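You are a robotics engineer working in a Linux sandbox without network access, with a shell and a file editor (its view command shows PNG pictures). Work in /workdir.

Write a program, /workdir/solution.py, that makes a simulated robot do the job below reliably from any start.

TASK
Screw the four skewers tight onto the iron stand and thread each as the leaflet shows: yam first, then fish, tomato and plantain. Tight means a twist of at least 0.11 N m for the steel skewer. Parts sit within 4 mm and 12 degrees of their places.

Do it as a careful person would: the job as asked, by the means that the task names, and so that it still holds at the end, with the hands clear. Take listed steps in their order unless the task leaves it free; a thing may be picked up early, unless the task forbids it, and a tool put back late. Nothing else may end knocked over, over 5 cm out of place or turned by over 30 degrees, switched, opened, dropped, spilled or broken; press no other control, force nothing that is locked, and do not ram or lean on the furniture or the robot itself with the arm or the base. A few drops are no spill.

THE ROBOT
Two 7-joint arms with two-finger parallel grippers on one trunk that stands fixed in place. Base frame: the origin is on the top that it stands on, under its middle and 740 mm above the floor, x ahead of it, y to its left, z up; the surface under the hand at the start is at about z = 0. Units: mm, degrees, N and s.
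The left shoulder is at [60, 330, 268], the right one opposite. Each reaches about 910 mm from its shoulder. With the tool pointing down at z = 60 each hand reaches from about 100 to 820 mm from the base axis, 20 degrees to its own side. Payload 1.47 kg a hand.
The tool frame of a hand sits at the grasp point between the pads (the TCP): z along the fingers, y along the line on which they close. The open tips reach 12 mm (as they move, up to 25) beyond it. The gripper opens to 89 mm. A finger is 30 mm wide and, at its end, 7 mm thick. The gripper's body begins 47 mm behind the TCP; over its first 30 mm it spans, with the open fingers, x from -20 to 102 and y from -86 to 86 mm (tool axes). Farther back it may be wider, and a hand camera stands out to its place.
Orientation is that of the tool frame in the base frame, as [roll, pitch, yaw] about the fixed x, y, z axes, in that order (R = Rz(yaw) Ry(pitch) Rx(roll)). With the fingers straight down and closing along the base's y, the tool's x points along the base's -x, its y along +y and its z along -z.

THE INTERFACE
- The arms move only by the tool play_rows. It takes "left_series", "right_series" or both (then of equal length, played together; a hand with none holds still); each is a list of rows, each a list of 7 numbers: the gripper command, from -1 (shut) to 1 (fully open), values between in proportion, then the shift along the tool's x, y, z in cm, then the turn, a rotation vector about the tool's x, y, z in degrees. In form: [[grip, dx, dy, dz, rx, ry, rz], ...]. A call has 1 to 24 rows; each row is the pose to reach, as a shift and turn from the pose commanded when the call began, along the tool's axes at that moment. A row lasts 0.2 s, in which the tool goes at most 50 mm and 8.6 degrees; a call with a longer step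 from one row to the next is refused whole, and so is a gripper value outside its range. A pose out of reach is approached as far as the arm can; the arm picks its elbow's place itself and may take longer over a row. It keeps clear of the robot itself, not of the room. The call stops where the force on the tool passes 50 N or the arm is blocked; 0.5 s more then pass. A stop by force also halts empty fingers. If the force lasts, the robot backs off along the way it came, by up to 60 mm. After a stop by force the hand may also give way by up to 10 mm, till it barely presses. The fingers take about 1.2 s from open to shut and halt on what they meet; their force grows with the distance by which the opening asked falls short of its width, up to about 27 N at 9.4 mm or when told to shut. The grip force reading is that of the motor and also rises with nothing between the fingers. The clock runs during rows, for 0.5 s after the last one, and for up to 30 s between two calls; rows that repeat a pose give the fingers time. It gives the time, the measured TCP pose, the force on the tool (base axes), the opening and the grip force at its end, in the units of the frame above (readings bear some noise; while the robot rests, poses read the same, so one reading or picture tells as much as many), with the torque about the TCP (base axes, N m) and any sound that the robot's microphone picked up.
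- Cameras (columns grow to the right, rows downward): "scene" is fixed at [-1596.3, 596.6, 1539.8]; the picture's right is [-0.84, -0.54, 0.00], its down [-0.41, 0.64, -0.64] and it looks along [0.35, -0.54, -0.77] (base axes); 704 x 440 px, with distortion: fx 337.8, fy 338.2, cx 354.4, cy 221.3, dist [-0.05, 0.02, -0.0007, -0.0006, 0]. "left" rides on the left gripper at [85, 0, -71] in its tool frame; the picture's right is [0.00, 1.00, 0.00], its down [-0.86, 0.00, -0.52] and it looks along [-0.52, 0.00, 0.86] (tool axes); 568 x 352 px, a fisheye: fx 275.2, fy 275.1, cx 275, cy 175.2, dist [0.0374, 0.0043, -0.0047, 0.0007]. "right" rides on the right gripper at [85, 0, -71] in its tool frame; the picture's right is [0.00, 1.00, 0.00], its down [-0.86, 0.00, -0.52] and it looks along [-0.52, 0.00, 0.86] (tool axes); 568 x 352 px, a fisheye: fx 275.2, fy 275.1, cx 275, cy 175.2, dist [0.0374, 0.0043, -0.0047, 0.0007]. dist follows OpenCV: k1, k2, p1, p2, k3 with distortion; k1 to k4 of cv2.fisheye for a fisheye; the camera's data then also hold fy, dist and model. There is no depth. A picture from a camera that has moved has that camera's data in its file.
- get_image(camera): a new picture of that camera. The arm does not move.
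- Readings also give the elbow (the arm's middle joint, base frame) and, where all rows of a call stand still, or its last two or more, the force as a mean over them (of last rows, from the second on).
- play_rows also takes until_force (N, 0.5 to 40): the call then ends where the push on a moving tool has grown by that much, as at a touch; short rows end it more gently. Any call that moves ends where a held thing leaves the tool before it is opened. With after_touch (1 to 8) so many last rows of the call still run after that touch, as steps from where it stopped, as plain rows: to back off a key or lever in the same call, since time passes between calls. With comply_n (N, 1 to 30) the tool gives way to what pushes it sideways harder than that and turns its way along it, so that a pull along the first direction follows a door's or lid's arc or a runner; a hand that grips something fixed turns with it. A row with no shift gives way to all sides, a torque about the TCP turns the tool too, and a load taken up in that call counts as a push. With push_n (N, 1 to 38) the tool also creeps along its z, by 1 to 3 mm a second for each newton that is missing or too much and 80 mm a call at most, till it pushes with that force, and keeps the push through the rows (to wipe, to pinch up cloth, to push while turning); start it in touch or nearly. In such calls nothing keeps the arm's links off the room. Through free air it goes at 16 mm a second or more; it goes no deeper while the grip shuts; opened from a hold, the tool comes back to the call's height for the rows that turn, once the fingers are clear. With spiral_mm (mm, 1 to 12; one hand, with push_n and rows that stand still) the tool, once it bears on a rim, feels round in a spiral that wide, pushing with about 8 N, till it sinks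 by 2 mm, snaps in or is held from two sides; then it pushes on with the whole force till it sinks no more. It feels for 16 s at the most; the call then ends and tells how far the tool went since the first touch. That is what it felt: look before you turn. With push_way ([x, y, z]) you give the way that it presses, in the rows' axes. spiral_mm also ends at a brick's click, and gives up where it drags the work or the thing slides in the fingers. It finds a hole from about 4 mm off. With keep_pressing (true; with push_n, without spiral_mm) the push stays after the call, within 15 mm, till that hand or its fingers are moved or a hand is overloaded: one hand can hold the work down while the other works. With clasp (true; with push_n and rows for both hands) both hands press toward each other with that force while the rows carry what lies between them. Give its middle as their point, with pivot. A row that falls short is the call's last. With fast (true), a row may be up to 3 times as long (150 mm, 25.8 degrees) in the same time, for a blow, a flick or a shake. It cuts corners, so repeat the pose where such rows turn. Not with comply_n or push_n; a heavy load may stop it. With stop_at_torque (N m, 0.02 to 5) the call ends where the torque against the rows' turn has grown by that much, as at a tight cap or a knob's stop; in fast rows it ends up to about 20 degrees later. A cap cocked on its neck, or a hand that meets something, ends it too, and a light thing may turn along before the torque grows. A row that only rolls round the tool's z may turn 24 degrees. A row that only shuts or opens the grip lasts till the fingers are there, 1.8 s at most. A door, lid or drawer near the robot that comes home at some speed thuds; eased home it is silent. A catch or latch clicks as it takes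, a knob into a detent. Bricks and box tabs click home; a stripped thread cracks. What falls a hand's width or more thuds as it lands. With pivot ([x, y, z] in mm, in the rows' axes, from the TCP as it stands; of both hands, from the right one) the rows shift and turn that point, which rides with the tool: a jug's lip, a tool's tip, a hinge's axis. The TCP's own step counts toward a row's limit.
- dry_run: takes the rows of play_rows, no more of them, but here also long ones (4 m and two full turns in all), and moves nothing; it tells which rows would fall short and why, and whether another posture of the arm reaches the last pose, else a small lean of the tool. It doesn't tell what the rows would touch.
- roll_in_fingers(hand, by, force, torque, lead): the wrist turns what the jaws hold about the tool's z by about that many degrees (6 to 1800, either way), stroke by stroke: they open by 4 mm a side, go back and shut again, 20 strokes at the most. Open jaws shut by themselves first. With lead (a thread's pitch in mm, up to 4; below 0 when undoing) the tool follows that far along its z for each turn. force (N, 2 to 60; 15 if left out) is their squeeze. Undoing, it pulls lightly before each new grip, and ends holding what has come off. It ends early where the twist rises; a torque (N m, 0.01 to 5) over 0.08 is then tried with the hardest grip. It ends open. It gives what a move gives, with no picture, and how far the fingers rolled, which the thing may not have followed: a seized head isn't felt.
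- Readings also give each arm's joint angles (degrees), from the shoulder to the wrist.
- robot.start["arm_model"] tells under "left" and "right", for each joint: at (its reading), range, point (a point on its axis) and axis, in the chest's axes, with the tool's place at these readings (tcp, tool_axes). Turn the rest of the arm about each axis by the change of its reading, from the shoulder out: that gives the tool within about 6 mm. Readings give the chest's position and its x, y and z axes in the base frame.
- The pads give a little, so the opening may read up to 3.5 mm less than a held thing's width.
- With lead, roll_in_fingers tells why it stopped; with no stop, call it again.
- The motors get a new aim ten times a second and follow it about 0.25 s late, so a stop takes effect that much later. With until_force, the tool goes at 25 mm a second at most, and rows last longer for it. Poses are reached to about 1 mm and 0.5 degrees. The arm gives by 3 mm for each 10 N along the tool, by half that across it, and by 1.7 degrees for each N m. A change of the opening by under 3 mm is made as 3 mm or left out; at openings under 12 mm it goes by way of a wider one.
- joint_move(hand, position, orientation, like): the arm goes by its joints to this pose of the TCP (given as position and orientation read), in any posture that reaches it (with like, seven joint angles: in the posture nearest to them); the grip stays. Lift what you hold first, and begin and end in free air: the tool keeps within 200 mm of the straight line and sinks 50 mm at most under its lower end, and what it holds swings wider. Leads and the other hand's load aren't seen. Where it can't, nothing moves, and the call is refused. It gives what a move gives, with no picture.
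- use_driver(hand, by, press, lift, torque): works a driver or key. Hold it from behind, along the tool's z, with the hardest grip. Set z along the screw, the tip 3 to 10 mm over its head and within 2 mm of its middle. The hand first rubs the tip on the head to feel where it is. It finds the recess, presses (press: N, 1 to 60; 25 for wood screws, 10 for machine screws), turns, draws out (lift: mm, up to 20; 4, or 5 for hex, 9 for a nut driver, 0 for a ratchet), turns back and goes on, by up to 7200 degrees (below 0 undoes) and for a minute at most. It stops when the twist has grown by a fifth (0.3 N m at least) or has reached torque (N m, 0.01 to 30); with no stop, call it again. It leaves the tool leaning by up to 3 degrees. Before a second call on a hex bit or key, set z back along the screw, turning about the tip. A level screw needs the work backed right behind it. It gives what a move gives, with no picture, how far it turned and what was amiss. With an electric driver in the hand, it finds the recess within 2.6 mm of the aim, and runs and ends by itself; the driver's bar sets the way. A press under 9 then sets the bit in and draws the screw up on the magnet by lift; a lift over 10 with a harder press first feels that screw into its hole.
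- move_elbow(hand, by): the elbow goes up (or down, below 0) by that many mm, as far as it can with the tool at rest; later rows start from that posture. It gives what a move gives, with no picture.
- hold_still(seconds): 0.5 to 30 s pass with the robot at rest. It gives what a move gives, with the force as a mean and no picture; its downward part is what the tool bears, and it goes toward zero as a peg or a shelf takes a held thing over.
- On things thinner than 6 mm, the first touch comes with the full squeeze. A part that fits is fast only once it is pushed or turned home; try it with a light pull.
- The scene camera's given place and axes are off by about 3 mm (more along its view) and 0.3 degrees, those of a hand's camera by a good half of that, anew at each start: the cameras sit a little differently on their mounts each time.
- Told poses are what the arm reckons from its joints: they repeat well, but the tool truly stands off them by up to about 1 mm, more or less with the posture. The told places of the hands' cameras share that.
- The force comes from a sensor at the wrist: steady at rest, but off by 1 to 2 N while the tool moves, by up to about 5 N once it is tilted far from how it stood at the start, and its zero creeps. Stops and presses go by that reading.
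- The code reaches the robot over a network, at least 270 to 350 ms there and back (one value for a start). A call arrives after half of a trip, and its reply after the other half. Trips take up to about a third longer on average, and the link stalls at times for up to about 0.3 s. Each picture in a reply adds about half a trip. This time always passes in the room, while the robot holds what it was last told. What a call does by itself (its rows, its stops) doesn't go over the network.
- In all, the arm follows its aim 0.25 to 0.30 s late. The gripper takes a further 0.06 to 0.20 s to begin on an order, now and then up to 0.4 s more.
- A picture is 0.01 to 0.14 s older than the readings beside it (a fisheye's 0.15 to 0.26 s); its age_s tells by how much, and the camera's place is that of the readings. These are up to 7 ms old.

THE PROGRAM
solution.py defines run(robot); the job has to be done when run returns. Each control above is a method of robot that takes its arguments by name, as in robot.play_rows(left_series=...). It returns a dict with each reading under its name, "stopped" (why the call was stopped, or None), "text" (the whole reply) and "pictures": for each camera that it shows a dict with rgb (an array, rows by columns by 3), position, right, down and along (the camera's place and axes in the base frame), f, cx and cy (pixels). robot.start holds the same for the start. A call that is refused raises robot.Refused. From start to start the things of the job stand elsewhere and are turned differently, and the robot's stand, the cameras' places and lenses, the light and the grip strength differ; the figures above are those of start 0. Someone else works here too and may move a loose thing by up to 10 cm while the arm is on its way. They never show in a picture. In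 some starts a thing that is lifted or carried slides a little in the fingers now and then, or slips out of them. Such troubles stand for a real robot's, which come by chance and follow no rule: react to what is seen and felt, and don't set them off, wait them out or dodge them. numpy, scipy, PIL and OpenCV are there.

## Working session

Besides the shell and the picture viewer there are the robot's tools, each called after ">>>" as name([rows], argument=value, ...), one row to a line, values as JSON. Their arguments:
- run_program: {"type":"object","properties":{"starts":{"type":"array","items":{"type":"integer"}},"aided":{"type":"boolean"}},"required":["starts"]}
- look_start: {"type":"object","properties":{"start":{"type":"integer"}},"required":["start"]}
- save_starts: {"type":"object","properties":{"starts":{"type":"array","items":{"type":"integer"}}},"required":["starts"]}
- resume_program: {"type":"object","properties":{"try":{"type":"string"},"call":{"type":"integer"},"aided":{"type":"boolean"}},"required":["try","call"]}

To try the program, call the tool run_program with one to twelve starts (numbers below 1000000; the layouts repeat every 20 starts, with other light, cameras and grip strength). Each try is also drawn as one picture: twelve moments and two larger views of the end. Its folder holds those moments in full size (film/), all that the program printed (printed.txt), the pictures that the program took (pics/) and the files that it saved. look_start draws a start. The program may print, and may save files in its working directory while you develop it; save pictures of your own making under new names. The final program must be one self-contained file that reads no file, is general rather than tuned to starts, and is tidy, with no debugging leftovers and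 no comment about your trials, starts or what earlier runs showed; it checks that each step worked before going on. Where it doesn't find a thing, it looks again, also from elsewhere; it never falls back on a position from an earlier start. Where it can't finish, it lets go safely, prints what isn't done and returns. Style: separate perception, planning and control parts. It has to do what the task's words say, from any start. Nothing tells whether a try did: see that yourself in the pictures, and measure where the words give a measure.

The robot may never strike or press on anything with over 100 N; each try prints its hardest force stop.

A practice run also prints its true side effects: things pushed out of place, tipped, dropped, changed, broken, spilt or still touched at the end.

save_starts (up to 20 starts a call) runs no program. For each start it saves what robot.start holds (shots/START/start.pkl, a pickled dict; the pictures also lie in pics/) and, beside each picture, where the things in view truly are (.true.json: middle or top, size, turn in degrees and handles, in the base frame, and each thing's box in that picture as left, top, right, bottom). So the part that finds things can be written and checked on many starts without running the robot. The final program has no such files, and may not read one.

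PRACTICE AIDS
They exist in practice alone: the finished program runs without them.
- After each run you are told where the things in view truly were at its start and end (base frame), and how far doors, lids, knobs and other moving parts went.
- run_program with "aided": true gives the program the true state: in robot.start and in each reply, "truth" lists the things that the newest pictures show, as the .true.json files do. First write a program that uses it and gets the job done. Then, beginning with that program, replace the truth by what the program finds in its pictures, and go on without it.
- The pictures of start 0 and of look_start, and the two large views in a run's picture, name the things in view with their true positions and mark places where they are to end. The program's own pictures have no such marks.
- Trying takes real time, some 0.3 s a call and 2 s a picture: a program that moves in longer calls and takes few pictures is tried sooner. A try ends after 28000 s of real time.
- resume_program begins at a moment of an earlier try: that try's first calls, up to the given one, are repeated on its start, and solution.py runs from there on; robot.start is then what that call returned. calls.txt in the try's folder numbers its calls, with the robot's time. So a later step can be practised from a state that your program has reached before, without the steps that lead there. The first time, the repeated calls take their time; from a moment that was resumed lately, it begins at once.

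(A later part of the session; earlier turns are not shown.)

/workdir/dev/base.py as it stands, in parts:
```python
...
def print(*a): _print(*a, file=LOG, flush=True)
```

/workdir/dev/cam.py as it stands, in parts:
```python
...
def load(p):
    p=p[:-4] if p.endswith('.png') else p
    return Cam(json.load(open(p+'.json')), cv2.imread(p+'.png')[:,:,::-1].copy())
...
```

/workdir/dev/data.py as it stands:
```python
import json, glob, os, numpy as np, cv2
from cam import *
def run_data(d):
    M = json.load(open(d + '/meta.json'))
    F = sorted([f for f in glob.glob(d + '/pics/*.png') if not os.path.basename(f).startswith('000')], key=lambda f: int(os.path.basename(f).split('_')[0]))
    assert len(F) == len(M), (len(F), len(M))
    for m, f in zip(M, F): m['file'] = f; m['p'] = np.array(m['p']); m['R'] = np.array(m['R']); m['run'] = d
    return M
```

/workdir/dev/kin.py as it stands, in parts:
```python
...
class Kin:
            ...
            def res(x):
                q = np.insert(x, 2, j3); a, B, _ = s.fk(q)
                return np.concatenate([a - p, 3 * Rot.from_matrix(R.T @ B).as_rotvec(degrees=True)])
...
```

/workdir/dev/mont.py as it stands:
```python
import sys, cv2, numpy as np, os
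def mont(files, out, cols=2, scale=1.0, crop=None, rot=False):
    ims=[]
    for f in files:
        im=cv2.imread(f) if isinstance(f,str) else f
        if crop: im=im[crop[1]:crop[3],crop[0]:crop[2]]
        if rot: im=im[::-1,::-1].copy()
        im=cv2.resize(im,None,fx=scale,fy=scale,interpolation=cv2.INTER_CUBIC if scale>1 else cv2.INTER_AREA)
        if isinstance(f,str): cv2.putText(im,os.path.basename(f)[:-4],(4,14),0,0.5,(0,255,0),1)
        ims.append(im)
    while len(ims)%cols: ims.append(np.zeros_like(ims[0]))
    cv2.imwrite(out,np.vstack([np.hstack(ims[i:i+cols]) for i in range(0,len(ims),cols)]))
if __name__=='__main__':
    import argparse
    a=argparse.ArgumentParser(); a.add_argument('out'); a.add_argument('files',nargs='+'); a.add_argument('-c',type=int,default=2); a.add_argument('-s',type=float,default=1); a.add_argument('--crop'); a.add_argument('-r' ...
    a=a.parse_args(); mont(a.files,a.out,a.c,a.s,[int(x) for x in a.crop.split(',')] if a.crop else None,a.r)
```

View /workdir/pics/a.png

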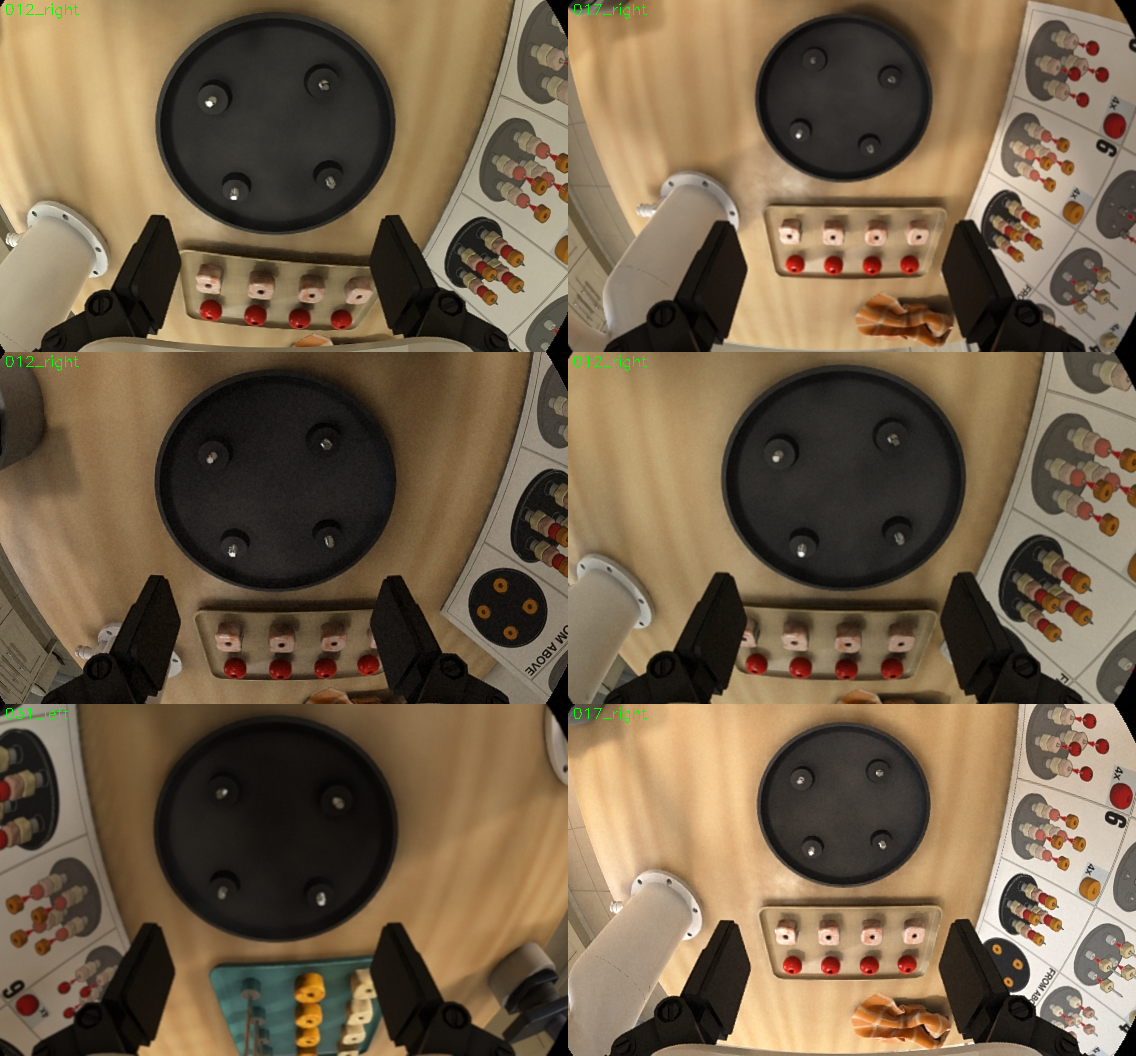

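```bash
cd /workdir; grep -H -E 'MOVED|SLID|LOST|RELOC' runs/01[345]*/log.txt | cut -c1-170 | grep -v '309.*LOST' | head -40; cd dev; python3 -c "
from data import *
from mont import mont
fs=[]
for r,k in ((305,0),(316,2)):
    M=run_data(f'../runs/015_start{r}')
    for tag in ('skewer_hover','skewer_gripped','skewer_over','tilt_high'):
        c=[m for m in M if m['tag']==tag]
        fs.append(c[k]['file'])
mont(fs,'../pics/a.png',2,1.0)
"
```

```text
runs/013_start109/log.txt:LOST yam
runs/013_start109/log.txt:LOST yam
runs/013_start109/log.txt:LOST fish
runs/013_start109/log.txt:LOST fish
runs/013_start109/log.txt:LOST fish
runs/013_start109/log.txt:LOST fish
runs/013_start109/log.txt:LOST fish
runs/013_start109/log.txt:LOST fish
runs/013_start109/log.txt:LOST tomato
runs/013_start109/log.txt:LOST tomato
runs/013_start109/log.txt:LOST tomato
runs/013_start109/log.txt:LOST tomato
runs/013_start109/log.txt:LOST tomato
runs/013_start109/log.txt:LOST tomato
runs/013_start109/log.txt:LOST tomato
runs/013_start109/log.txt:LOST tomato
runs/013_start109/log.txt:LOST plantain
runs/013_start109/log.txt:LOST plantain
runs/013_start109/log.txt:LOST plantain
runs/013_start109/log.txt:LOST plantain
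runs/013_start109/log.txt:LOST plantain
runs/013_start109/log.txt:LOST plantain
runs/013_start109/log.txt:LOST plantain
runs/013_start109/log.txt:LOST plantain
runs/014_start200/log.txt:MOVED yam [209.  86.   0.] {'name': 'yam chunk', 'centre': [233.0, 68.0, 15.0], 'size': [31.0, 31.0, 22.0], 'yaw': -91.0, 'tilt': 0, 'foot_top_z
runs/014_start203/log.txt:MOVED plantain [322. 203.   0.] {'name': 'plantain chunk', 'centre': [346.0, 183.0, 14.0], 'size': [33.0, 33.0, 20.0], 'yaw': -92.0, 'tilt': 0, 
runs/015_start307/log.txt:RELOCATED fish [ 196. -357.    0.] [ 312. -359.    0.] [([311.0, -360.0, 15.0], -91.0, 0)]
runs/015_start307/log.txt:SLID tomato [-2.1  0.3  0.4] 1 4.9
runs/015_start307/log.txt:RELOCATED tomato [ 195. -423.    0.] [ 310. -425.    0.] [([259.0, -434.0, 17.0], -96.0, 0)]
runs/015_start309/log.txt:SLID yam [ 76.3  -0.3 101.5] 0 0.1
runs/015_start309/log.txt:SLID yam [ 77.9  -0.3 102.2] 0 0.1
runs/015_start309/log.txt:SLID yam [77.9 -0.5 99.6] 0 0.0
runs/015_start309/log.txt:SLID yam [ 77.8   1.6 103.3] 0 0.1
runs/015_start309/log.txt:SLID yam [78.7 -0.8 92.9] 0 0.1
runs/015_start309/log.txt:SLID yam [77.1  1.  94.9] 0 0.2
runs/015_start309/log.txt:SLID yam [76.8  0.3 99.4] 0 0.1
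runs/015_start309/log.txt:RELOCATED fish [ 198. -262.    0.] [ 314. -262.    0.] [([314.0, -263.0, 15.0], -90.0, 0)]
runs/015_start309/log.txt:RELOCATED tomato [ 198. -328.    0.] [ 314. -328.    0.] [([314.0, -329.0, 17.0], -90.0, 0)]
runs/015_start309/log.txt:SLID plantain [79.   0.5 10.8] 0 0.0
runs/015_start309/log.txt:SLID plantain [78.7  1.  12.9] 0 0.1
```

View /workdir/pics/a.png

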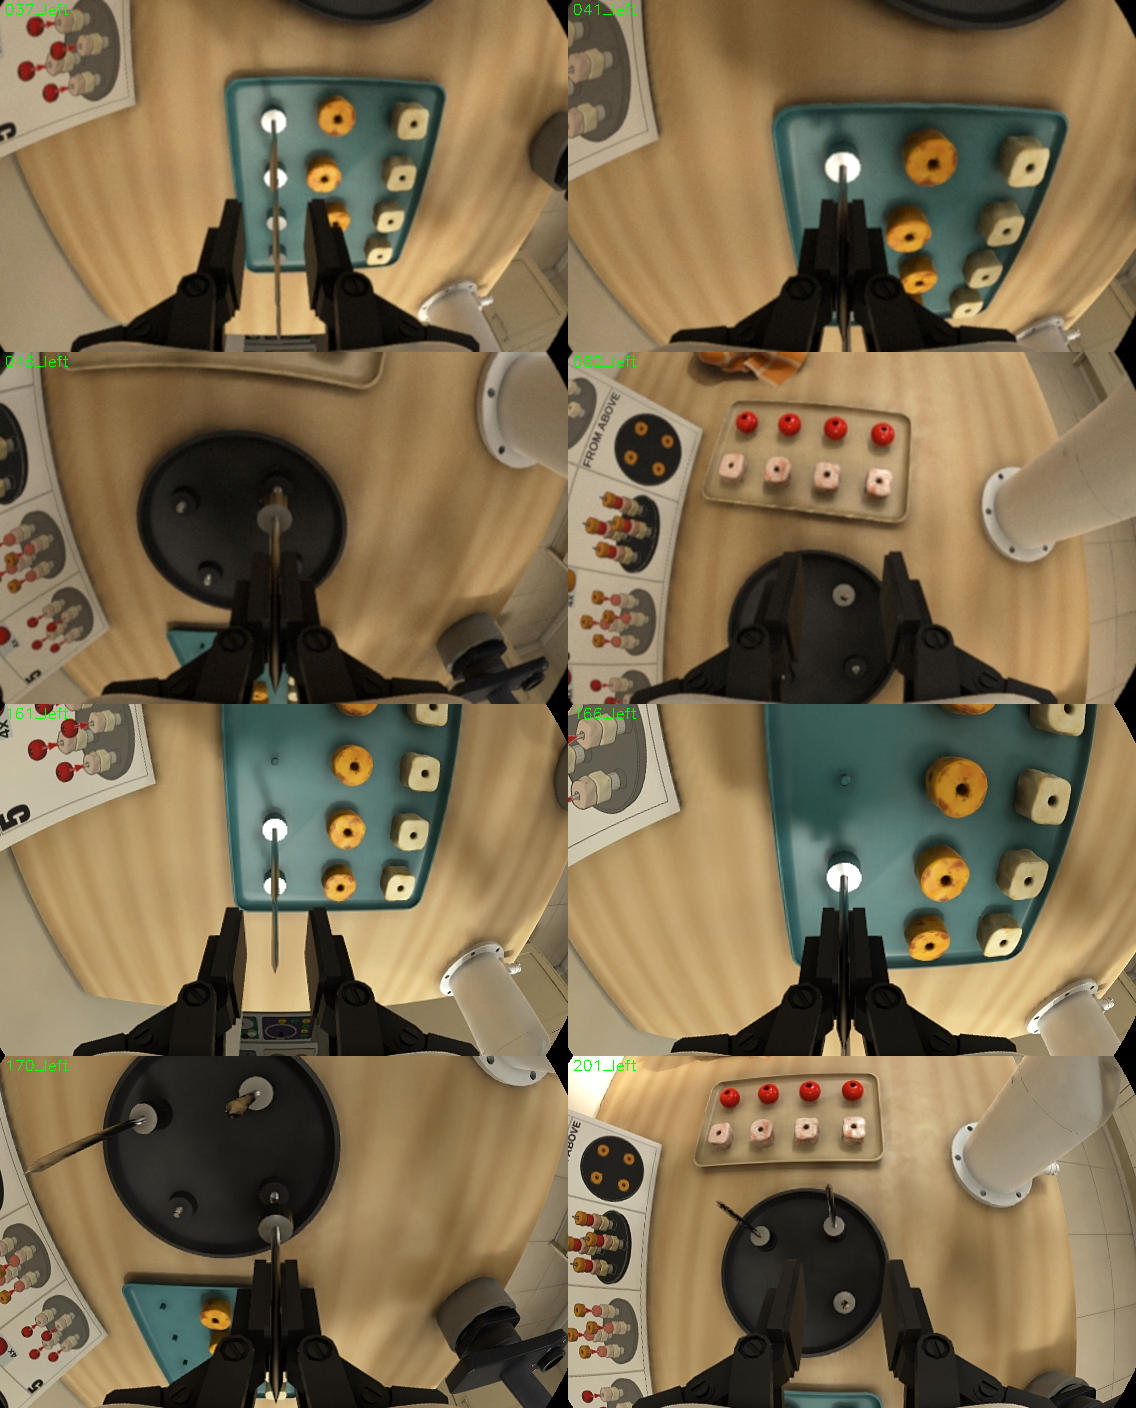

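```bash
cd /workdir/dev; python3 -c "
from data import *
from mont import mont
fs=[]
for r,name,k in ((305,'yam',1),(316,'fish',2),(313,'tomato',2),(315,'plantain',3)):
    M=run_data(f'../runs/015_start{r}')
    for tag in ('hover','gripped','held','after'):
        c=[m for m in M if m['tag']==tag and m.get('name')==name]
        fs.append(c[k]['file'])
mont(fs,'../pics/a.png',4,1.0,crop=(115,0,435,352))
"
```

```text
Traceback (most recent call last):
  File "<string>", line 9, in <module>
    fs.append(c[k]['file'])
              ~^^^
IndexError: list index out of range
```

View /workdir/pics/a.png

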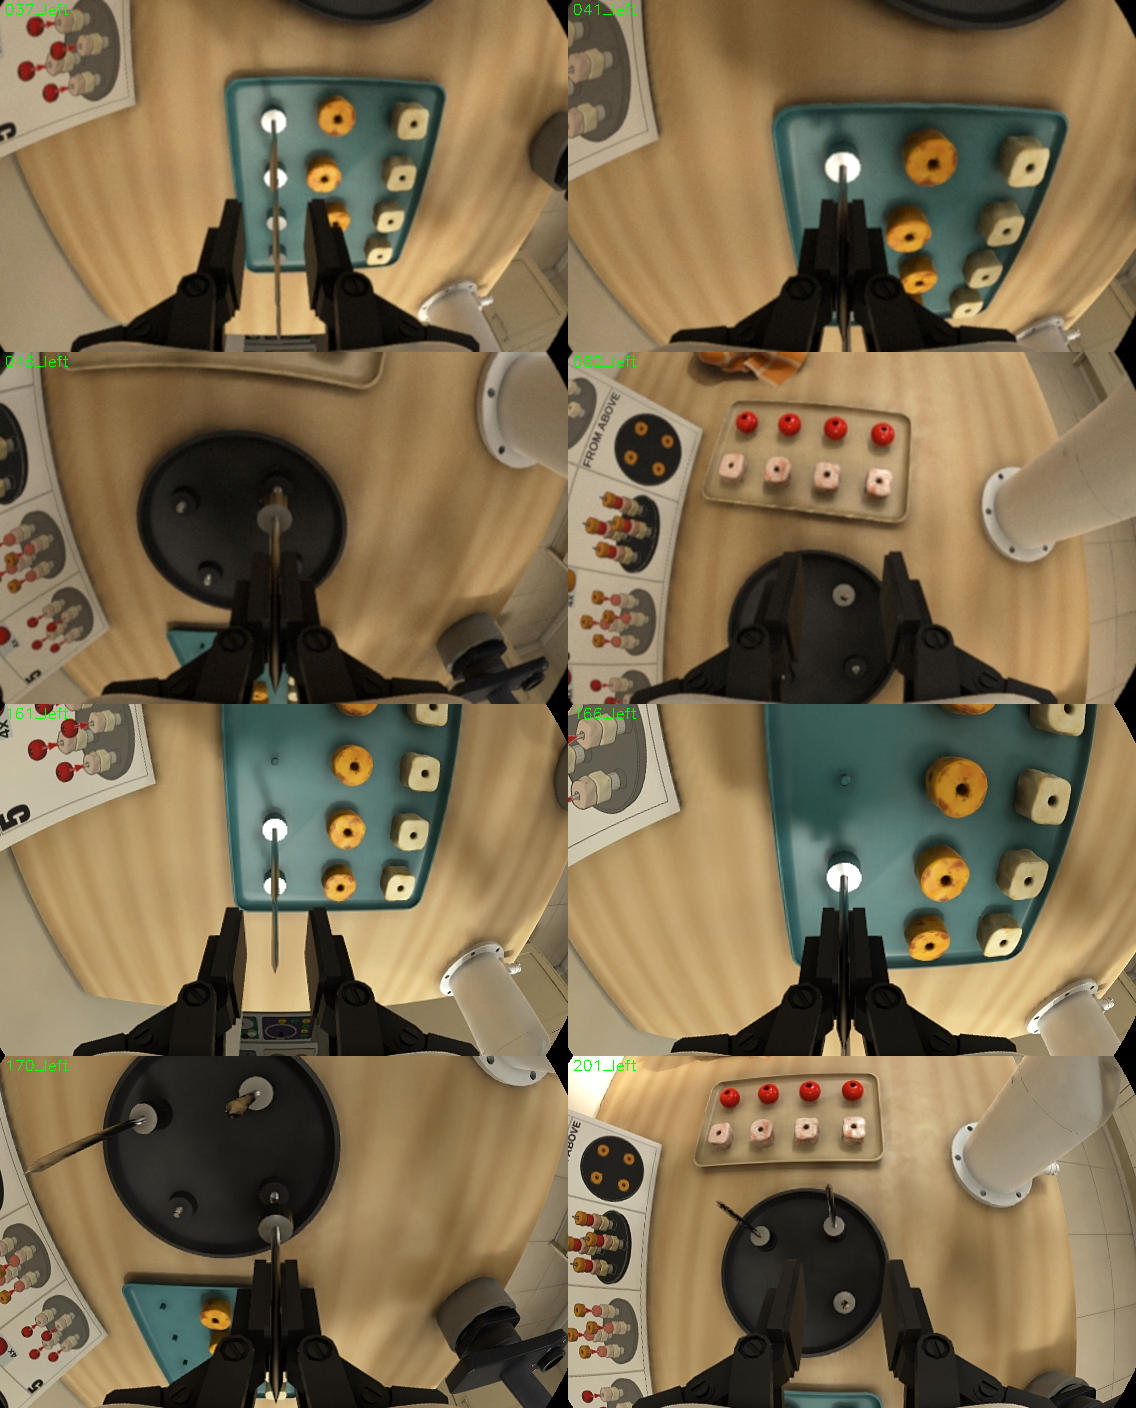

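```bash
cd /workdir/dev; python3 -c "
from data import *
from mont import mont
fs=[]
for r,name,k in ((305,'yam',1),(316,'fish',2),(313,'tomato',2),(315,'plantain',2)):
    M=run_data(f'../runs/015_start{r}')
    for tag in ('hover','gripped','held','after'):
        c=[m for m in M if m['tag']==tag and m.get('name')==name]
        fs.append(c[k]['file'])
mont(fs,'../pics/b.png',4,1.0,crop=(115,0,435,352))
"
```

```text
(no output)
```

View /workdir/pics/b.png

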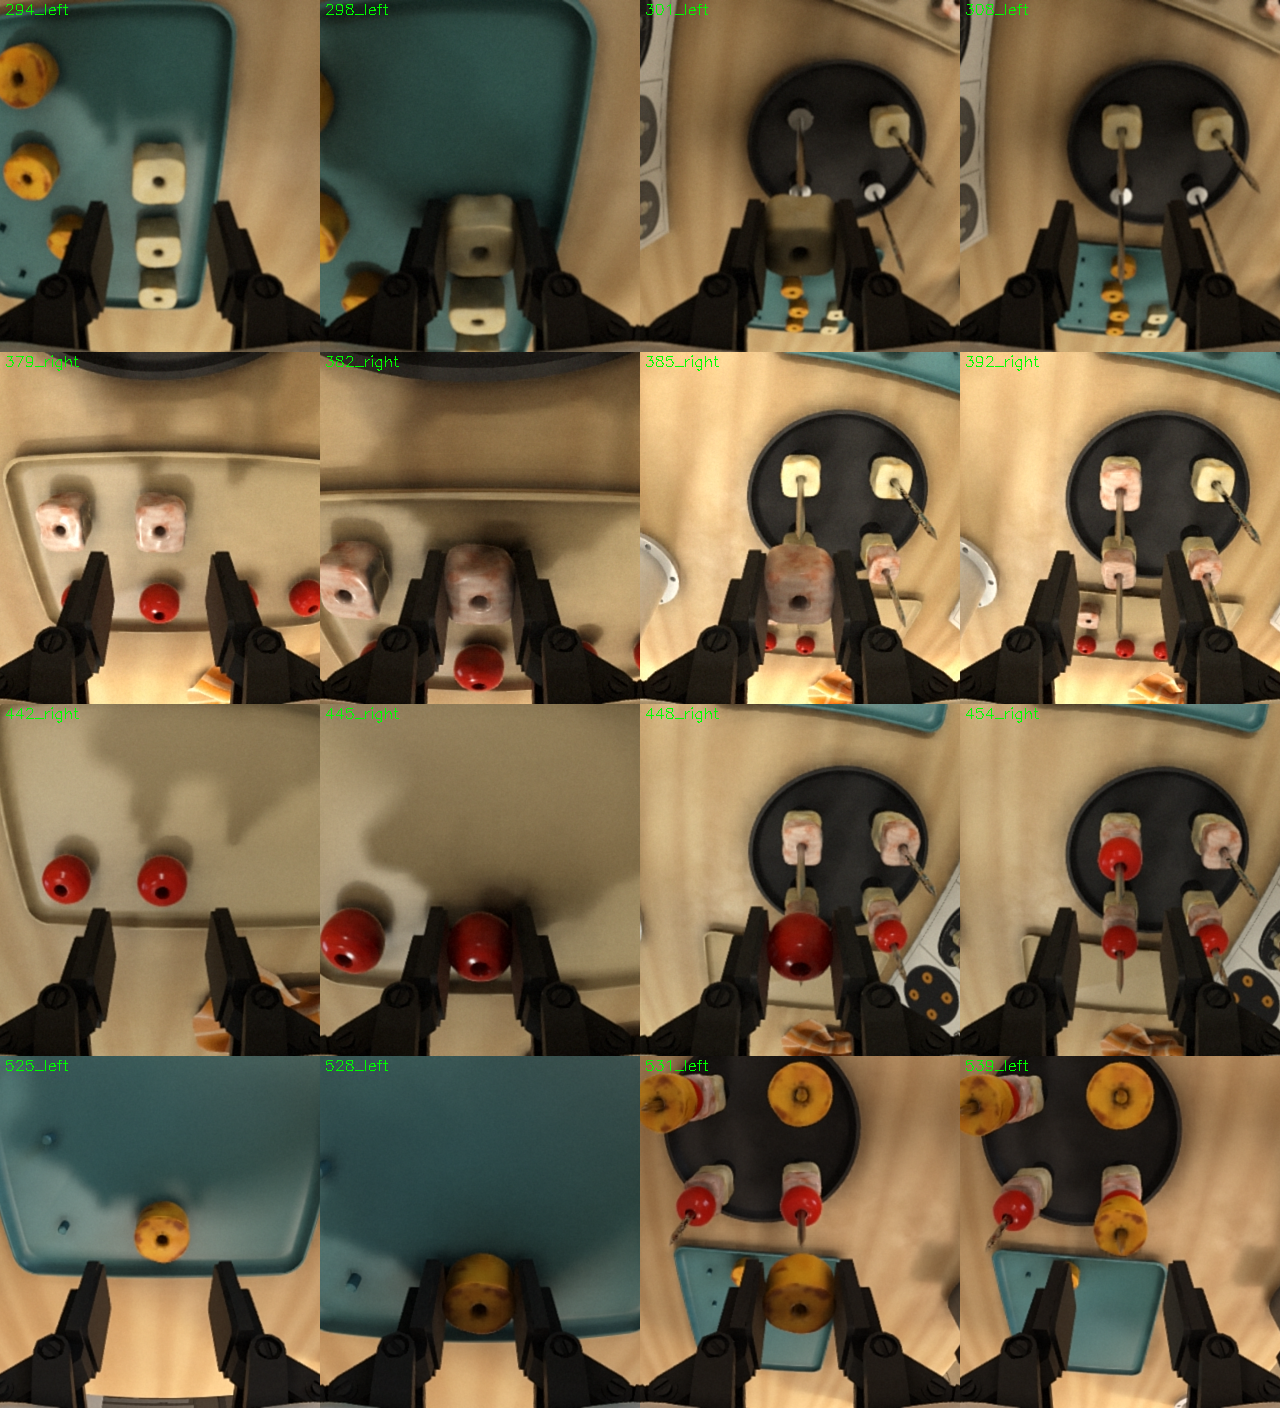

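```bash
mkdir -p /workdir/src; cd /workdir/src; cat > p0_head.py <<'EOF'
"""Screws four skewers onto the iron stand and threads yam, fish, tomato and plantain on each.

Units are mm, degrees, N and N m; places are in the robot's base frame unless said otherwise.
"""
from dataclasses import dataclass, field

import cv2
import numpy as np
from scipy import ndimage, optimize
from scipy.spatial.transform import Rotation

# ======================================================================================
# The things of the job
# ======================================================================================

TRAY_FLOOR = 4.0

RIM_RADIUS, RIM_HEIGHT = 92.0, 14.0
STUD_CIRCLE, STUD_TOP, BOSS_TOP = 55.0, 26.0, 16.0

SKEWER_LENGTH, ROD_RADIUS = 124.0, 2.5
FOOT_RADIUS, FOOT_HEIGHT = 11.0, 16.0
MOUNTED_TIP = BOSS_TOP + SKEWER_LENGTH


@dataclass(frozen=True)
class Food:
    name: str
    width: float
    height: float
    square: bool


YAM = Food("yam", 31.0, 22.0, True)
FISH = Food("fish", 29.0, 21.0, True)
TOMATO = Food("tomato", 29.0, 25.0, False)
PLANTAIN = Food("plantain", 33.0, 20.0, False)
LAYERS = (YAM, FISH, TOMATO, PLANTAIN)

# ======================================================================================
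# Geometry
# ======================================================================================

UP = np.array([0.0, 0.0, 1.0])


def turn(axis, degrees):
    return Rotation.from_euler(axis, degrees, degrees=True).as_matrix()


def hand_axes(yaw, lean=0.0):
    """Tool axes with the fingers down. A positive lean lifts the camera's side of the hand."""
    return turn("z", yaw) @ turn("y", lean) @ np.diag([-1.0, 1.0, -1.0])


def at(xy, z):
    return np.array([xy[0], xy[1], z], float)


def heading(degrees):
    radians = np.radians(degrees)
    return np.stack([np.cos(radians), np.sin(radians)], -1)


def bearing(vector):
    return float(np.degrees(np.arctan2(vector[1], vector[0])))


def wrap(degrees, period=360.0):
    return (degrees + period / 2) % period - period / 2


def apart(a, b):
    return float(np.hypot(a[0] - b[0], a[1] - b[1]))


def lifted(xy, z):
    """Points of any shape (..., 2) put at the height z."""
    xy = np.asarray(xy, float)
    return np.concatenate([xy, np.broadcast_to(z, xy.shape[:-1])[..., None]], -1)


def hand_boxes(gap):
    """The hand as boxes (low corner, high corner) in its tool frame; the first four are the fingers."""
    inner, outer, knuckle = gap / 2, gap / 2 + 12, 57 + gap / 3
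    boxes = [((-15, inner, -22), (15, outer, 25)), ((-15, -outer, -22), (15, -inner, 25)),
             ((-19, inner, -60), (19, knuckle, -22)), ((-19, -knuckle, -60), (19, -inner, -22)),
             ((-20, -52, -130), (33, 52, -47)), ((-55, -30, -118), (-20, 30, -82)),
             ((33, -25, -98), (112, 25, -62))]
    return np.array(boxes, float)


EOF
cat > p1_view.py <<'EOF'
# ======================================================================================
# Perception
# ======================================================================================


class View:
    """One picture of a hand's fisheye camera, with the hand's pose and opening when it was taken."""

    def __init__(self, picture, tcp, axes, gap, mount_error=np.zeros(6)):
        self.rgb = np.asarray(picture["rgb"], np.float32)
        self.grey = self.rgb.mean(2)
        self.focal = np.array([picture["f"], picture["fy"]], float)
        self.middle = np.array([picture["cx"], picture["cy"]], float)
        self.lens = np.array(picture["dist"], float)
        u, _, vt = np.linalg.svd(np.array([picture[key] for key in ("right", "down", "along")], float))
        self.told_place, self.told_axes = np.array(picture["position"], float), u @ vt
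        self.tcp, self.tool_axes, self.gap = np.array(tcp, float), np.array(axes, float), gap
        self.correct(mount_error)
        self.clear = self._clear_of_hand()

    def correct(self, mount_error):
        """Applies the camera's shift and turn on its mount, both in the camera's own axes."""
        self.place = self.told_place + mount_error[:3] @ self.told_axes
        self.axes = Rotation.from_rotvec(mount_error[3:], degrees=True).as_matrix() @ self.told_axes

    def _bend(self, angle):
        return angle * (1 + angle ** 2 * np.polyval(self.lens[::-1], angle ** 2))

    def pixels(self, points):
        local = (points - self.place) @ self.axes.T
        radius = np.hypot(local[..., 0], local[..., 1]) + 1e-9
        scale = self._bend(np.minimum(np.arctan2(radius, local[..., 2]), 1.5)) / radius
        return local[..., :2] * scale[..., None] * self.focal + self.middle

    def rays(self, pixels):
        flat = (pixels - self.middle) / self.focal
        bent = np.hypot(flat[..., 0], flat[..., 1]) + 1e-9
        angle = bent
        for _ in range(8):
            angle = angle - (self._bend(angle) - bent) / 1.05
        return np.concatenate([flat * (np.sin(angle) / bent)[..., None], np.cos(angle)[..., None]], -1) @ self.axes

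    def on_level(self, pixels, z):
        """Where the rays of these pixels cross the height z."""
        rays = self.rays(pixels)
        return self.place[:2] + rays[..., :2] * ((z - self.place[2]) / rays[..., 2])[..., None]

    def from_tool(self, points):
        return self.tcp + points @ self.tool_axes.T

    def to_tool(self, points):
        return (points - self.tcp) @ self.tool_axes

    def _clear_of_hand(self):
        clear = np.ones(self.grey.shape, np.uint8)
        for low, high in hand_boxes(self.gap)[:5]:
            grid = np.stack(np.meshgrid(*np.linspace(low, high, 5).T), -1).reshape(-1, 3)
            outline = cv2.convexHull(self.pixels(self.from_tool(grid)).astype(np.int32))
            cv2.fillConvexPoly(clear, outline, 0)
        rows, columns = np.indices(clear.shape)
        clear[np.hypot(columns - self.middle[0], rows - self.middle[1]) > 1.05 * self.focal[0]] = 0
        return cv2.erode(clear, np.ones((5, 5), np.uint8), borderValue=0).astype(np.float32)

    def sample(self, points, image=None):
        """The picture's values at these points, and whether each is in sight."""
        image = self.rgb if image is None else image
        pixels = self.pixels(points).astype(np.float32)
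        shape = pixels.shape[:-1]
        pixels = pixels.reshape(-1, shape[-1], 2)
        values = cv2.remap(image, pixels, None, cv2.INTER_LINEAR, borderMode=cv2.BORDER_REPLICATE)
        seen = cv2.remap(self.clear, pixels, None, cv2.INTER_NEAREST) > 0.5
        return values.reshape(shape + image.shape[2:]), seen.reshape(shape)

    def level_map(self, centre, reach, z, step, image=None):
        """The picture laid flat on the height z round a centre: places, values, in sight."""
        offsets = np.arange(-round(reach / step), round(reach / step) + 1) * step
        places = np.stack(np.meshgrid(centre[0] + offsets, centre[1] + offsets, indexing="ij"), -1)
        return (places, *self.sample(lifted(places, z), image))


def peak_offset(values, index):
    """The sub-sample shift of a peak, from the parabola through it and its neighbours."""
    if not 0 < index < len(values) - 1:
        return 0.0
    before, top, after = values[index - 1:index + 2]
    return float(np.clip(0.5 * (after - before) / max(2 * top - before - after, 1e-9), -0.5, 0.5))


EOF
cat > p2_stand.py <<'EOF'
# ---- the stand -----------------------------------------------------------------------


@dataclass
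class Stand:
    centre: np.ndarray
    yaw: float

    def stud(self, index):
        return self.centre + STUD_CIRCLE * heading(self.yaw + 45 + 90 * index)


def search_stand(view, near, reach):
    """The best match of a dark dish of the stand's size on a lighter top, to within a few mm."""
    step = 3.0
    places, grey, seen = view.level_map(near, reach + RIM_RADIUS + 15, RIM_HEIGHT, step, view.grey)
    light = np.log(grey + 8)
    votes = np.zeros(grey.shape)
    directions = heading(np.arange(0, 360, 6))
    for direction in directions:
        inside, outside = (tuple(-np.round(direction * (RIM_RADIUS + side) / step).astype(int)) for side in (-6, 6))
        contrast = np.roll(light, outside, (0, 1)) - np.roll(light, inside, (0, 1))
        both_seen = np.roll(seen, outside, (0, 1)) & np.roll(seen, inside, (0, 1))
        votes += both_seen * np.clip(contrast / 0.6, -0.5, 1)
    votes[np.abs(places - near).max(-1) > reach] = 0
    best = np.unravel_index(np.argmax(votes), votes.shape)
    return places[best] if votes[best] > 0.35 * len(directions) else None


def rim_pixels(view, centre):
    """Pixels of the rim's upper outer edge, wherever it borders on the lighter top."""
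    directions = heading(np.arange(0, 360, 3.0))
    radii = RIM_RADIUS + np.arange(-9, 9.01, 0.25)
    grey, seen = view.sample(lifted(centre + directions[:, None] * radii[:, None], RIM_HEIGHT), view.grey)
    slope = ndimage.gaussian_filter1d(grey, 3, axis=1, order=1, mode="nearest")
    wall_hidden = directions @ (view.place[:2] - centre) < RIM_RADIUS
    edge = []
    for direction, profile, rise, usable in zip(directions, grey, slope, seen.all(1) & wall_hidden):
        index = 12 + int(np.argmax(rise[12:-12]))
        if usable and profile[index + 10:].mean() > 1.6 * profile[:index - 9].mean() + 6:
            edge.append(centre + direction * (radii[index] + 0.25 * peak_offset(rise, index)))
    return view.pixels(lifted(np.reshape(edge, (-1, 2)), RIM_HEIGHT))


def rim_misfit(view, pixels, centre):
    return np.linalg.norm(view.on_level(pixels, RIM_HEIGHT) - centre, axis=1) - RIM_RADIUS


def locate_stand(view, near, reach=12.0):
    """The centre of the stand from its rim, or None where too little of the rim shows."""
    centre = search_stand(view, near, reach)
    if centre is None:
        return None
    for _ in range(2):
        pixels = rim_pixels(view, centre)
        if len(pixels) < 30:
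            return None
        fit = optimize.least_squares(lambda x: rim_misfit(view, pixels, x[:2]) - x[2], [*centre, 0.0],
                                     loss="cauchy", f_scale=0.4)
        centre = fit.x[:2]
    return centre if np.sum(np.abs(fit.fun) < 1.0) >= 30 and abs(fit.x[2]) < 3.5 else None


def fit_camera_mount(views, near):
    """The camera's error on its mount and the stand's centre, from views of the rim with the hand turned."""
    rims = []
    for view in views:
        centre = locate_stand(view, near, 20.0)
        if centre is not None:
            rims.append((view, rim_pixels(view, centre)))
    if len(rims) < max(3, len(views) - 1):
        return None
    usual_error = np.array([1.8, 1.8, 2.5, 0.2, 0.2, 0.2])

    def misfit(x):
        for view, _ in rims:
            view.correct(x[2:])
        rim = np.concatenate([rim_misfit(view, pixels, x[:2]) for view, pixels in rims])
        return np.concatenate([rim, 2.0 * x[2:] / usual_error])

    fit = optimize.least_squares(misfit, [*near, *np.zeros(6)], loss="soft_l1", f_scale=1.0)
    if np.median(np.abs(misfit(fit.x))) > 0.6:
        return None
    return fit.x[2:], fit.x[:2]


def stand_yaw(views, centre, heights):
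    """The stand's turn from what shines on the dark dish at its four studs, between these heights."""
    angles = np.arange(0, 360, 0.25)
    shine = np.zeros(len(angles))
    for view in views:
        for z in np.linspace(*heights, 4):
            for radius in STUD_CIRCLE + np.array([-2.0, 0.0, 2.0]):
                grey, seen = view.sample(lifted(centre + radius * heading(angles), z), view.grey)
                shine += seen * np.clip(grey / (np.median(grey) + 4) - 1.3, 0, 1.5)
    folded = ndimage.gaussian_filter1d(shine.reshape(4, -1).sum(0), 10, mode="wrap")
    return wrap(angles[np.argmax(folded)] - 45, 90)


EOF
cat > ../dev/tv.py <<'EOF'
import sys, os, glob, json, numpy as np, cv2
sys.path.insert(0, '/workdir/dev')
from data import run_data
src = ''.join(open(f).read() for f in sorted(glob.glob('/workdir/src/p*.py')))
open('/workdir/dev/_all.py', 'w').write(src)
from _all import *
def mkview(m, err=np.zeros(6)):
    d = json.load(open(m['file'][:-4] + '.json')); d['rgb'] = cv2.imread(m['file'])[:, :, ::-1]
    return View(d, m['p'], m['R'], m['gap'], err)
def tr(m, n): return [t for t in m['truth'] if n in t['name']]
RUNS = [f'/workdir/runs/015_start{r}' for r in (305, 307, 309, 313, 314, 315, 316)]
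np.set_printoptions(suppress=True, precision=2, linewidth=200)
def save(name, ims, cols, scale=1):
    h = max(i.shape[0] for i in ims); w = max(i.shape[1] for i in ims)
    ims = [np.pad(np.clip(i if i.ndim == 3 else np.dstack([i] * 3), 0, 255).astype(np.uint8), ((0, h - i.shape[0] + 1), (0, w - i.shape[1] + 1), (0, 0))) for i in ims]
    while len(ims) % cols: ims.append(np.zeros_like(ims[0]))
    im = np.vstack([np.hstack(ims[i:i + cols]) for i in range(0, len(ims), cols)])
    cv2.imwrite('/workdir/pics/' + name, cv2.resize(im, None, fx=scale, fy=scale, interpolation=cv2.INTER_CUBIC if scale > 1 else cv2.INTER_AREA)[:, :, ::-1])
EOF
cd ../dev; cat > t3.py <<'EOF'
from tv import *
import time, _all
D=[]
for r in RUNS:
    M=run_data(r)
    for side in ('left','right'):
        c=[m for m in M if m['tag']=='cal' and m['side']==side]
        t=tr(c[0],'stand')[0]; near=np.array(t['centre'][:2])
        V=[mkview(m) for m in c]; t0=time.time()
        cs=[locate_stand(v,near+[5,-7],20)-near for v in V]
        D.append((near,[(v,rim_pixels(v,near+x)) for v,x in zip(V,cs)]))
        e,cen=fit_camera_mount(V,near)
        print(r[-3:],side,np.array(cs).ravel().round(1),'|',e,cen-near,'yaw',stand_yaw(V,cen,(19,26)),wrap(t['yaw'],90),[stand_yaw([v],cen,(19,26)) for v in V], '%.1fs'%(time.time()-t0))
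        print('      ',np.array([locate_stand(v,near)-cen for v in V]).ravel(),[round(float(np.median(rim_misfit(v,p,cen))),2) for v,p in D[-1][1]])
EOF
python3 t3.py
```

```text
305 left [ 0.4 -2.6 -0.6 -1.   0.1 -1.3 -0.5 -2. ] | [ 0.01 -1.77  3.79  0.31 -0.12 -0.05] [-0.42 -1.51] yaw 8.5 9.0 [np.float64(8.25), np.float64(8.5), np.float64(8.75), np.float64(8.75)] 1.0s
       [ 0.04 -0.14 -0.25 -0.01  0.    0.26 -0.09  0.06] [-0.22, 0.12, 0.06, -0.08]
305 right [ 0.  -1.5 -0.8 -1.7 -1.  -0.6 -0.8 -1.5] | [ 0.35 -0.38  1.   -0.05 -0.02 -0.01] [-0.37 -1.11] yaw 8.25 9.0 [np.float64(8.5), np.float64(8.25), np.float64(8.25), np.float64(8.25)] 1.0s
       [-0.12  0.07  0.02 -0.05 -0.03  0.11  0.04  0.05] [0.03, 0.07, 0.08, -0.08]
307 left [ 1.6  2.6 -1.4  1.4  1.2  3.1  3.3  0.8] | [-0.42 -2.34  3.61 -0.02 -0.14 -0.07] [1.05 0.93] yaw -13.5 -13.0 [np.float64(-13.5), np.float64(-13.75), np.float64(-13.25), np.float64(-13.25)] 0.5s
       [ 0.12  0.02 -0.17  0.1  -0.06 -0.11  0.01  0.09] [-0.27, 0.2, -0.13, 0.1]
307 right [ 1.4  2.8  0.6  1.6 -0.3  2.7 -0.2  2.9] | [-1.26 -2.41  5.74  0.21 -0.27 -0.11] [0.38 2.65] yaw -13.5 -13.0 [np.float64(-13.5), np.float64(-13.25), np.float64(-13.25), np.float64(-13.5)] 1.0s
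       [ 0.01 -0.01  0.14 -0.11  0.14  0.06 -0.23  0.07] [0.09, -0.02, 0.06, -0.2]
309 left [ 1.  -0.3 -1.  -0.9  1.4  0.7  2.9 -1.6] | [ 0.55 -2.32  3.78  0.03  0.06  0.05] [ 0.95 -1.3 ] yaw 7.0 7.0 [np.float64(7.0), np.float64(7.0), np.float64(6.75), np.float64(6.75)] 0.8s
       [-0.15 -0.21 -0.08 -0.03  0.13  0.05 -0.04 -0.05] [-0.14, 0.11, -0.01, -0.04]
309 right [ 5.  -1.7  0.5 -5.  -3.1 -1.  -0.2 -4.3] | [-0.41 -3.76  2.87 -0.01 -0.23 -0.09] [ 1.04 -1.05] yaw 6.75 7.0 [np.float64(6.5), np.float64(6.5), np.float64(7.0), np.float64(6.75)] 1.1s
       [ 0.07 -0.01  0.07 -0.06 -0.26 -0.22 -0.28 -0.02] [-0.09, 0.04, 0.07, -0.14]
313 left [-1.   1.6 -2.8  0.4 -1.2  2.   0.3  0.4] | [-0.39 -1.46  0.94 -0.   -0.07 -0.05] [-1.1   0.35] yaw 8.0 8.0 [np.float64(8.25), np.float64(8.0), np.float64(8.0), np.float64(8.0)] 1.0s
       [ 0.03 -0.01 -0.2  -0.03 -0.08  0.14 -0.09  0.01] [-0.12, 0.01, 0.06, -0.06]
313 right [ 1.  -0.1 -1.1 -2.  -2.7 -0.8 -0.8 -1. ] | [-0.03 -2.41  5.22  0.06  0.02  0.01] [-0.95 -0.32] yaw 8.0 8.0 [np.float64(7.75), np.float64(7.75), np.float64(8.25), np.float64(8.25)] 0.6s
       [ 0.21  0.07 -0.28  0.03 -0.04 -0.19  0.02  0.15] [0.21, -0.17, -0.04, -0.16]
314 left [-0.1 -1.2 -3.2  0.7 -0.2 -0.4 -1.  -3. ] | [ 1.25 -1.38  6.19 -0.06 -0.12 -0.03] [-2.01 -1.29] yaw -4.25 -4.0 [np.float64(-4.0), np.float64(-4.25), np.float64(-4.25), np.float64(-4.0)] 1.0s
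       [ 0.01 -0.04 -0.33  0.13  0.04 -0.09  0.02  0.06] [-0.24, 0.28, -0.04, -0.1]
314 right [ 0.3 -2.5 -0.8 -2.2 -1.  -1.2 -1.  -1.6] | [ 0.41 -1.4   0.53  0.21 -0.05 -0.02] [-0.29 -1.76] yaw -4.25 -4.0 [np.float64(-4.75), np.float64(-4.0), np.float64(-4.25), np.float64(-4.25)] 1.0s
       [ 0.09 -0.13  0.11  0.1  -0.17 -0.07 -0.01  0.2 ] [-0.07, 0.03, 0.09, -0.0]
315 left [ 1.7 -0.1 -1.7 -0.8  1.3  0.9  3.2 -2.4] | [ 0.15 -2.67  2.99  0.04 -0.11 -0.05] [ 0.77 -1.71] yaw 5.0 5.0 [np.float64(5.0), np.float64(5.0), np.float64(5.0), np.float64(5.0)] 1.3s
       [ 0.05 -0.11 -0.16  0.07 -0.09  0.14 -0.01 -0.05] [-0.22, 0.01, -0.05, 0.1]
315 right [ 1.4 -1.4  1.4 -2.   0.9 -2.1  1.1 -1.7] | [-0.58 -0.47  1.45  0.01 -0.07 -0.05] [ 1.07 -1.73] yaw 5.5 5.0 [np.float64(5.25), np.float64(5.5), np.float64(5.75), np.float64(5.25)] 1.1s
       [ 0.03  0.09  0.06 -0.02  0.08 -0.07 -0.12  0.04] [0.11, -0.01, 0.06, -0.04]
316 left [-0.3  3.5 -3.1  1.8 -0.3  4.5  2.7  1.6] | [ 0.04 -3.1   3.57  0.03  0.02  0.02] [-0.15  1.53] yaw 8.25 8.0 [np.float64(8.5), np.float64(8.25), np.float64(8.25), np.float64(8.25)] 0.6s
       [-0.1  -0.13 -0.12  0.15 -0.06  0.13  0.02 -0.06] [-0.16, -0.03, 0.06, -0.06]
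316 right [-2.   1.1 -1.5  2.7  0.5  1.8 -1.5  3.7] | [ 0.17 -0.06  6.43  0.1  -0.06 -0.03] [-0.87  1.39] yaw 8.0 8.0 [np.float64(8.0), np.float64(8.0), np.float64(8.25), np.float64(8.0)] 0.5s
       [ 0.12  0.11 -0.15  0.06  0.13 -0.13 -0.07  0.14] [0.05, 0.06, 0.02, -0.09]
```

```bash
cd /workdir/dev; sed -i 's/RIM_RADIUS, RIM_HEIGHT = 92.0, 14.0/RIM_RADIUS, RIM_HEIGHT = 92.0, 18.0/' ../src/p0_head.py; cat > t4.py <<'EOF'
from tv import *
ims=[]; prof=[]
for r in RUNS:
    M=run_data(r)
    for side in ('left','right'):
        c=[m for m in M if m['tag']=='cal' and m['side']==side]
        t=tr(c[0],'stand')[0]; near=np.array(t['centre'][:2])
        V=[mkview(m) for m in c]
        e,cen=fit_camera_mount(V,near); yaw=stand_yaw(V,cen,(19,26))
        d=turn('z',-t['yaw'])[:2,:2]@(cen-near)
        print(r[-3:],side,e,'off',cen-near,'in stand frame',d,t['yaw'])
        if side=='left':
            S=Stand(cen,yaw)
            for k in range(4):
                ims.append(np.mean([v.level_map(S.stud(k),16,16,0.2)[1] for v in V],0)*3)
                ims[-1][80,::4]=(255,0,0); ims[-1][::4,80]=(255,0,0)
            v=V[2]; p=rim_pixels(v,cen); P=v.on_level(p,18)-cen; a=(np.degrees(np.arctan2(P[:,1],P[:,0]))-t['yaw'])%360; res=np.linalg.norm(P,axis=1)-92
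            prof.append([np.median(res[(a>=b)&(a<b+30)]) if ((a>=b)&(a<b+30)).any() else np.nan for b in range(0,360,30)])
print(np.array(prof))
save('a.png',ims,8)
EOF
python3 t4.py
```

```text
305 left [ 0.04  0.04  0.36  0.37 -0.12 -0.05] off [-0.42 -1.5 ] in stand frame [ 1.42 -0.65] -81.0
305 right [ 0.34  1.51 -2.44 -0.01 -0.02 -0.01] off [-0.37 -1.1 ] in stand frame [ 1.03 -0.54] -81.0
307 left [-0.42 -0.34  0.19 -0.01 -0.13 -0.07] off [1.05 0.93] in stand frame [ 1.14 -0.82] 77.0
307 right [-1.29 -0.32  2.37  0.2  -0.28 -0.11] off [0.42 2.69] in stand frame [2.72 0.2 ] 77.0
309 left [ 0.47 -0.31  0.39  0.05  0.05  0.04] off [ 0.95 -1.33] in stand frame [1.43 0.78] -83.0
309 right [-0.41 -1.68 -0.45 -0.01 -0.23 -0.09] off [ 1.08 -1.05] in stand frame [1.17 0.95] -83.0
313 left [-0.4   0.45 -2.48  0.03 -0.07 -0.05] off [-1.11  0.34] in stand frame [-1.06  0.49] 8.0
313 right [-0.06 -0.4   1.8   0.07  0.01  0.01] off [-0.95 -0.33] in stand frame [-0.99 -0.19] 8.0
314 left [ 1.23  0.46  2.75 -0.01 -0.12 -0.03] off [-2.03 -1.28] in stand frame [ 1.42 -1.93] -94.0
314 right [ 0.4   0.42 -2.89  0.26 -0.05 -0.02] off [-0.3  -1.77] in stand frame [ 1.78 -0.18] -94.0
315 left [ 0.12 -0.67 -0.43  0.05 -0.12 -0.05] off [ 0.76 -1.7 ] in stand frame [1.76 0.61] -85.0
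315 right [-0.61  1.5  -1.96  0.03 -0.08 -0.05] off [ 1.07 -1.73] in stand frame [1.81 0.92] -85.0
316 left [ 0.01 -1.06  0.15  0.03  0.02  0.01] off [-0.16  1.53] in stand frame [-1.53  0.05] -82.0
316 right [ 0.14  1.9   3.02  0.13 -0.06 -0.03] off [-0.88  1.39] in stand frame [-1.5  -0.68] -82.0
[[-0.23  0.04 -0.06  0.12  0.22  0.29  0.21  0.23  0.09 -0.03 -0.19 -0.22]
 [-0.34 -0.36 -0.1   0.06 -0.04 -0.06 -0.21 -0.14 -0.17 -0.1  -0.19 -0.24]
 [-0.04  0.09  0.16  0.22  0.16  0.22 -0.05 -0.12 -0.1  -0.08 -0.12 -0.05]
 [ 0.01  0.14  0.1   0.17  0.26  0.17  0.09 -0.01 -0.02 -0.08  0.72 -0.08]
 [ 0.2   0.12 -0.02 -0.06 -0.13 -0.11 -0.13 -0.11 -0.17 -0.07 -0.04  0.  ]
 [-0.25 -0.14 -0.06  0.01 -0.03 -0.02  0.12  0.14  0.2   0.06 -0.15 -0.23]
 [-0.08  0.02  0.06  0.08  0.13  0.17  0.13  0.25  0.26  0.04  0.01 -0.09]]
```

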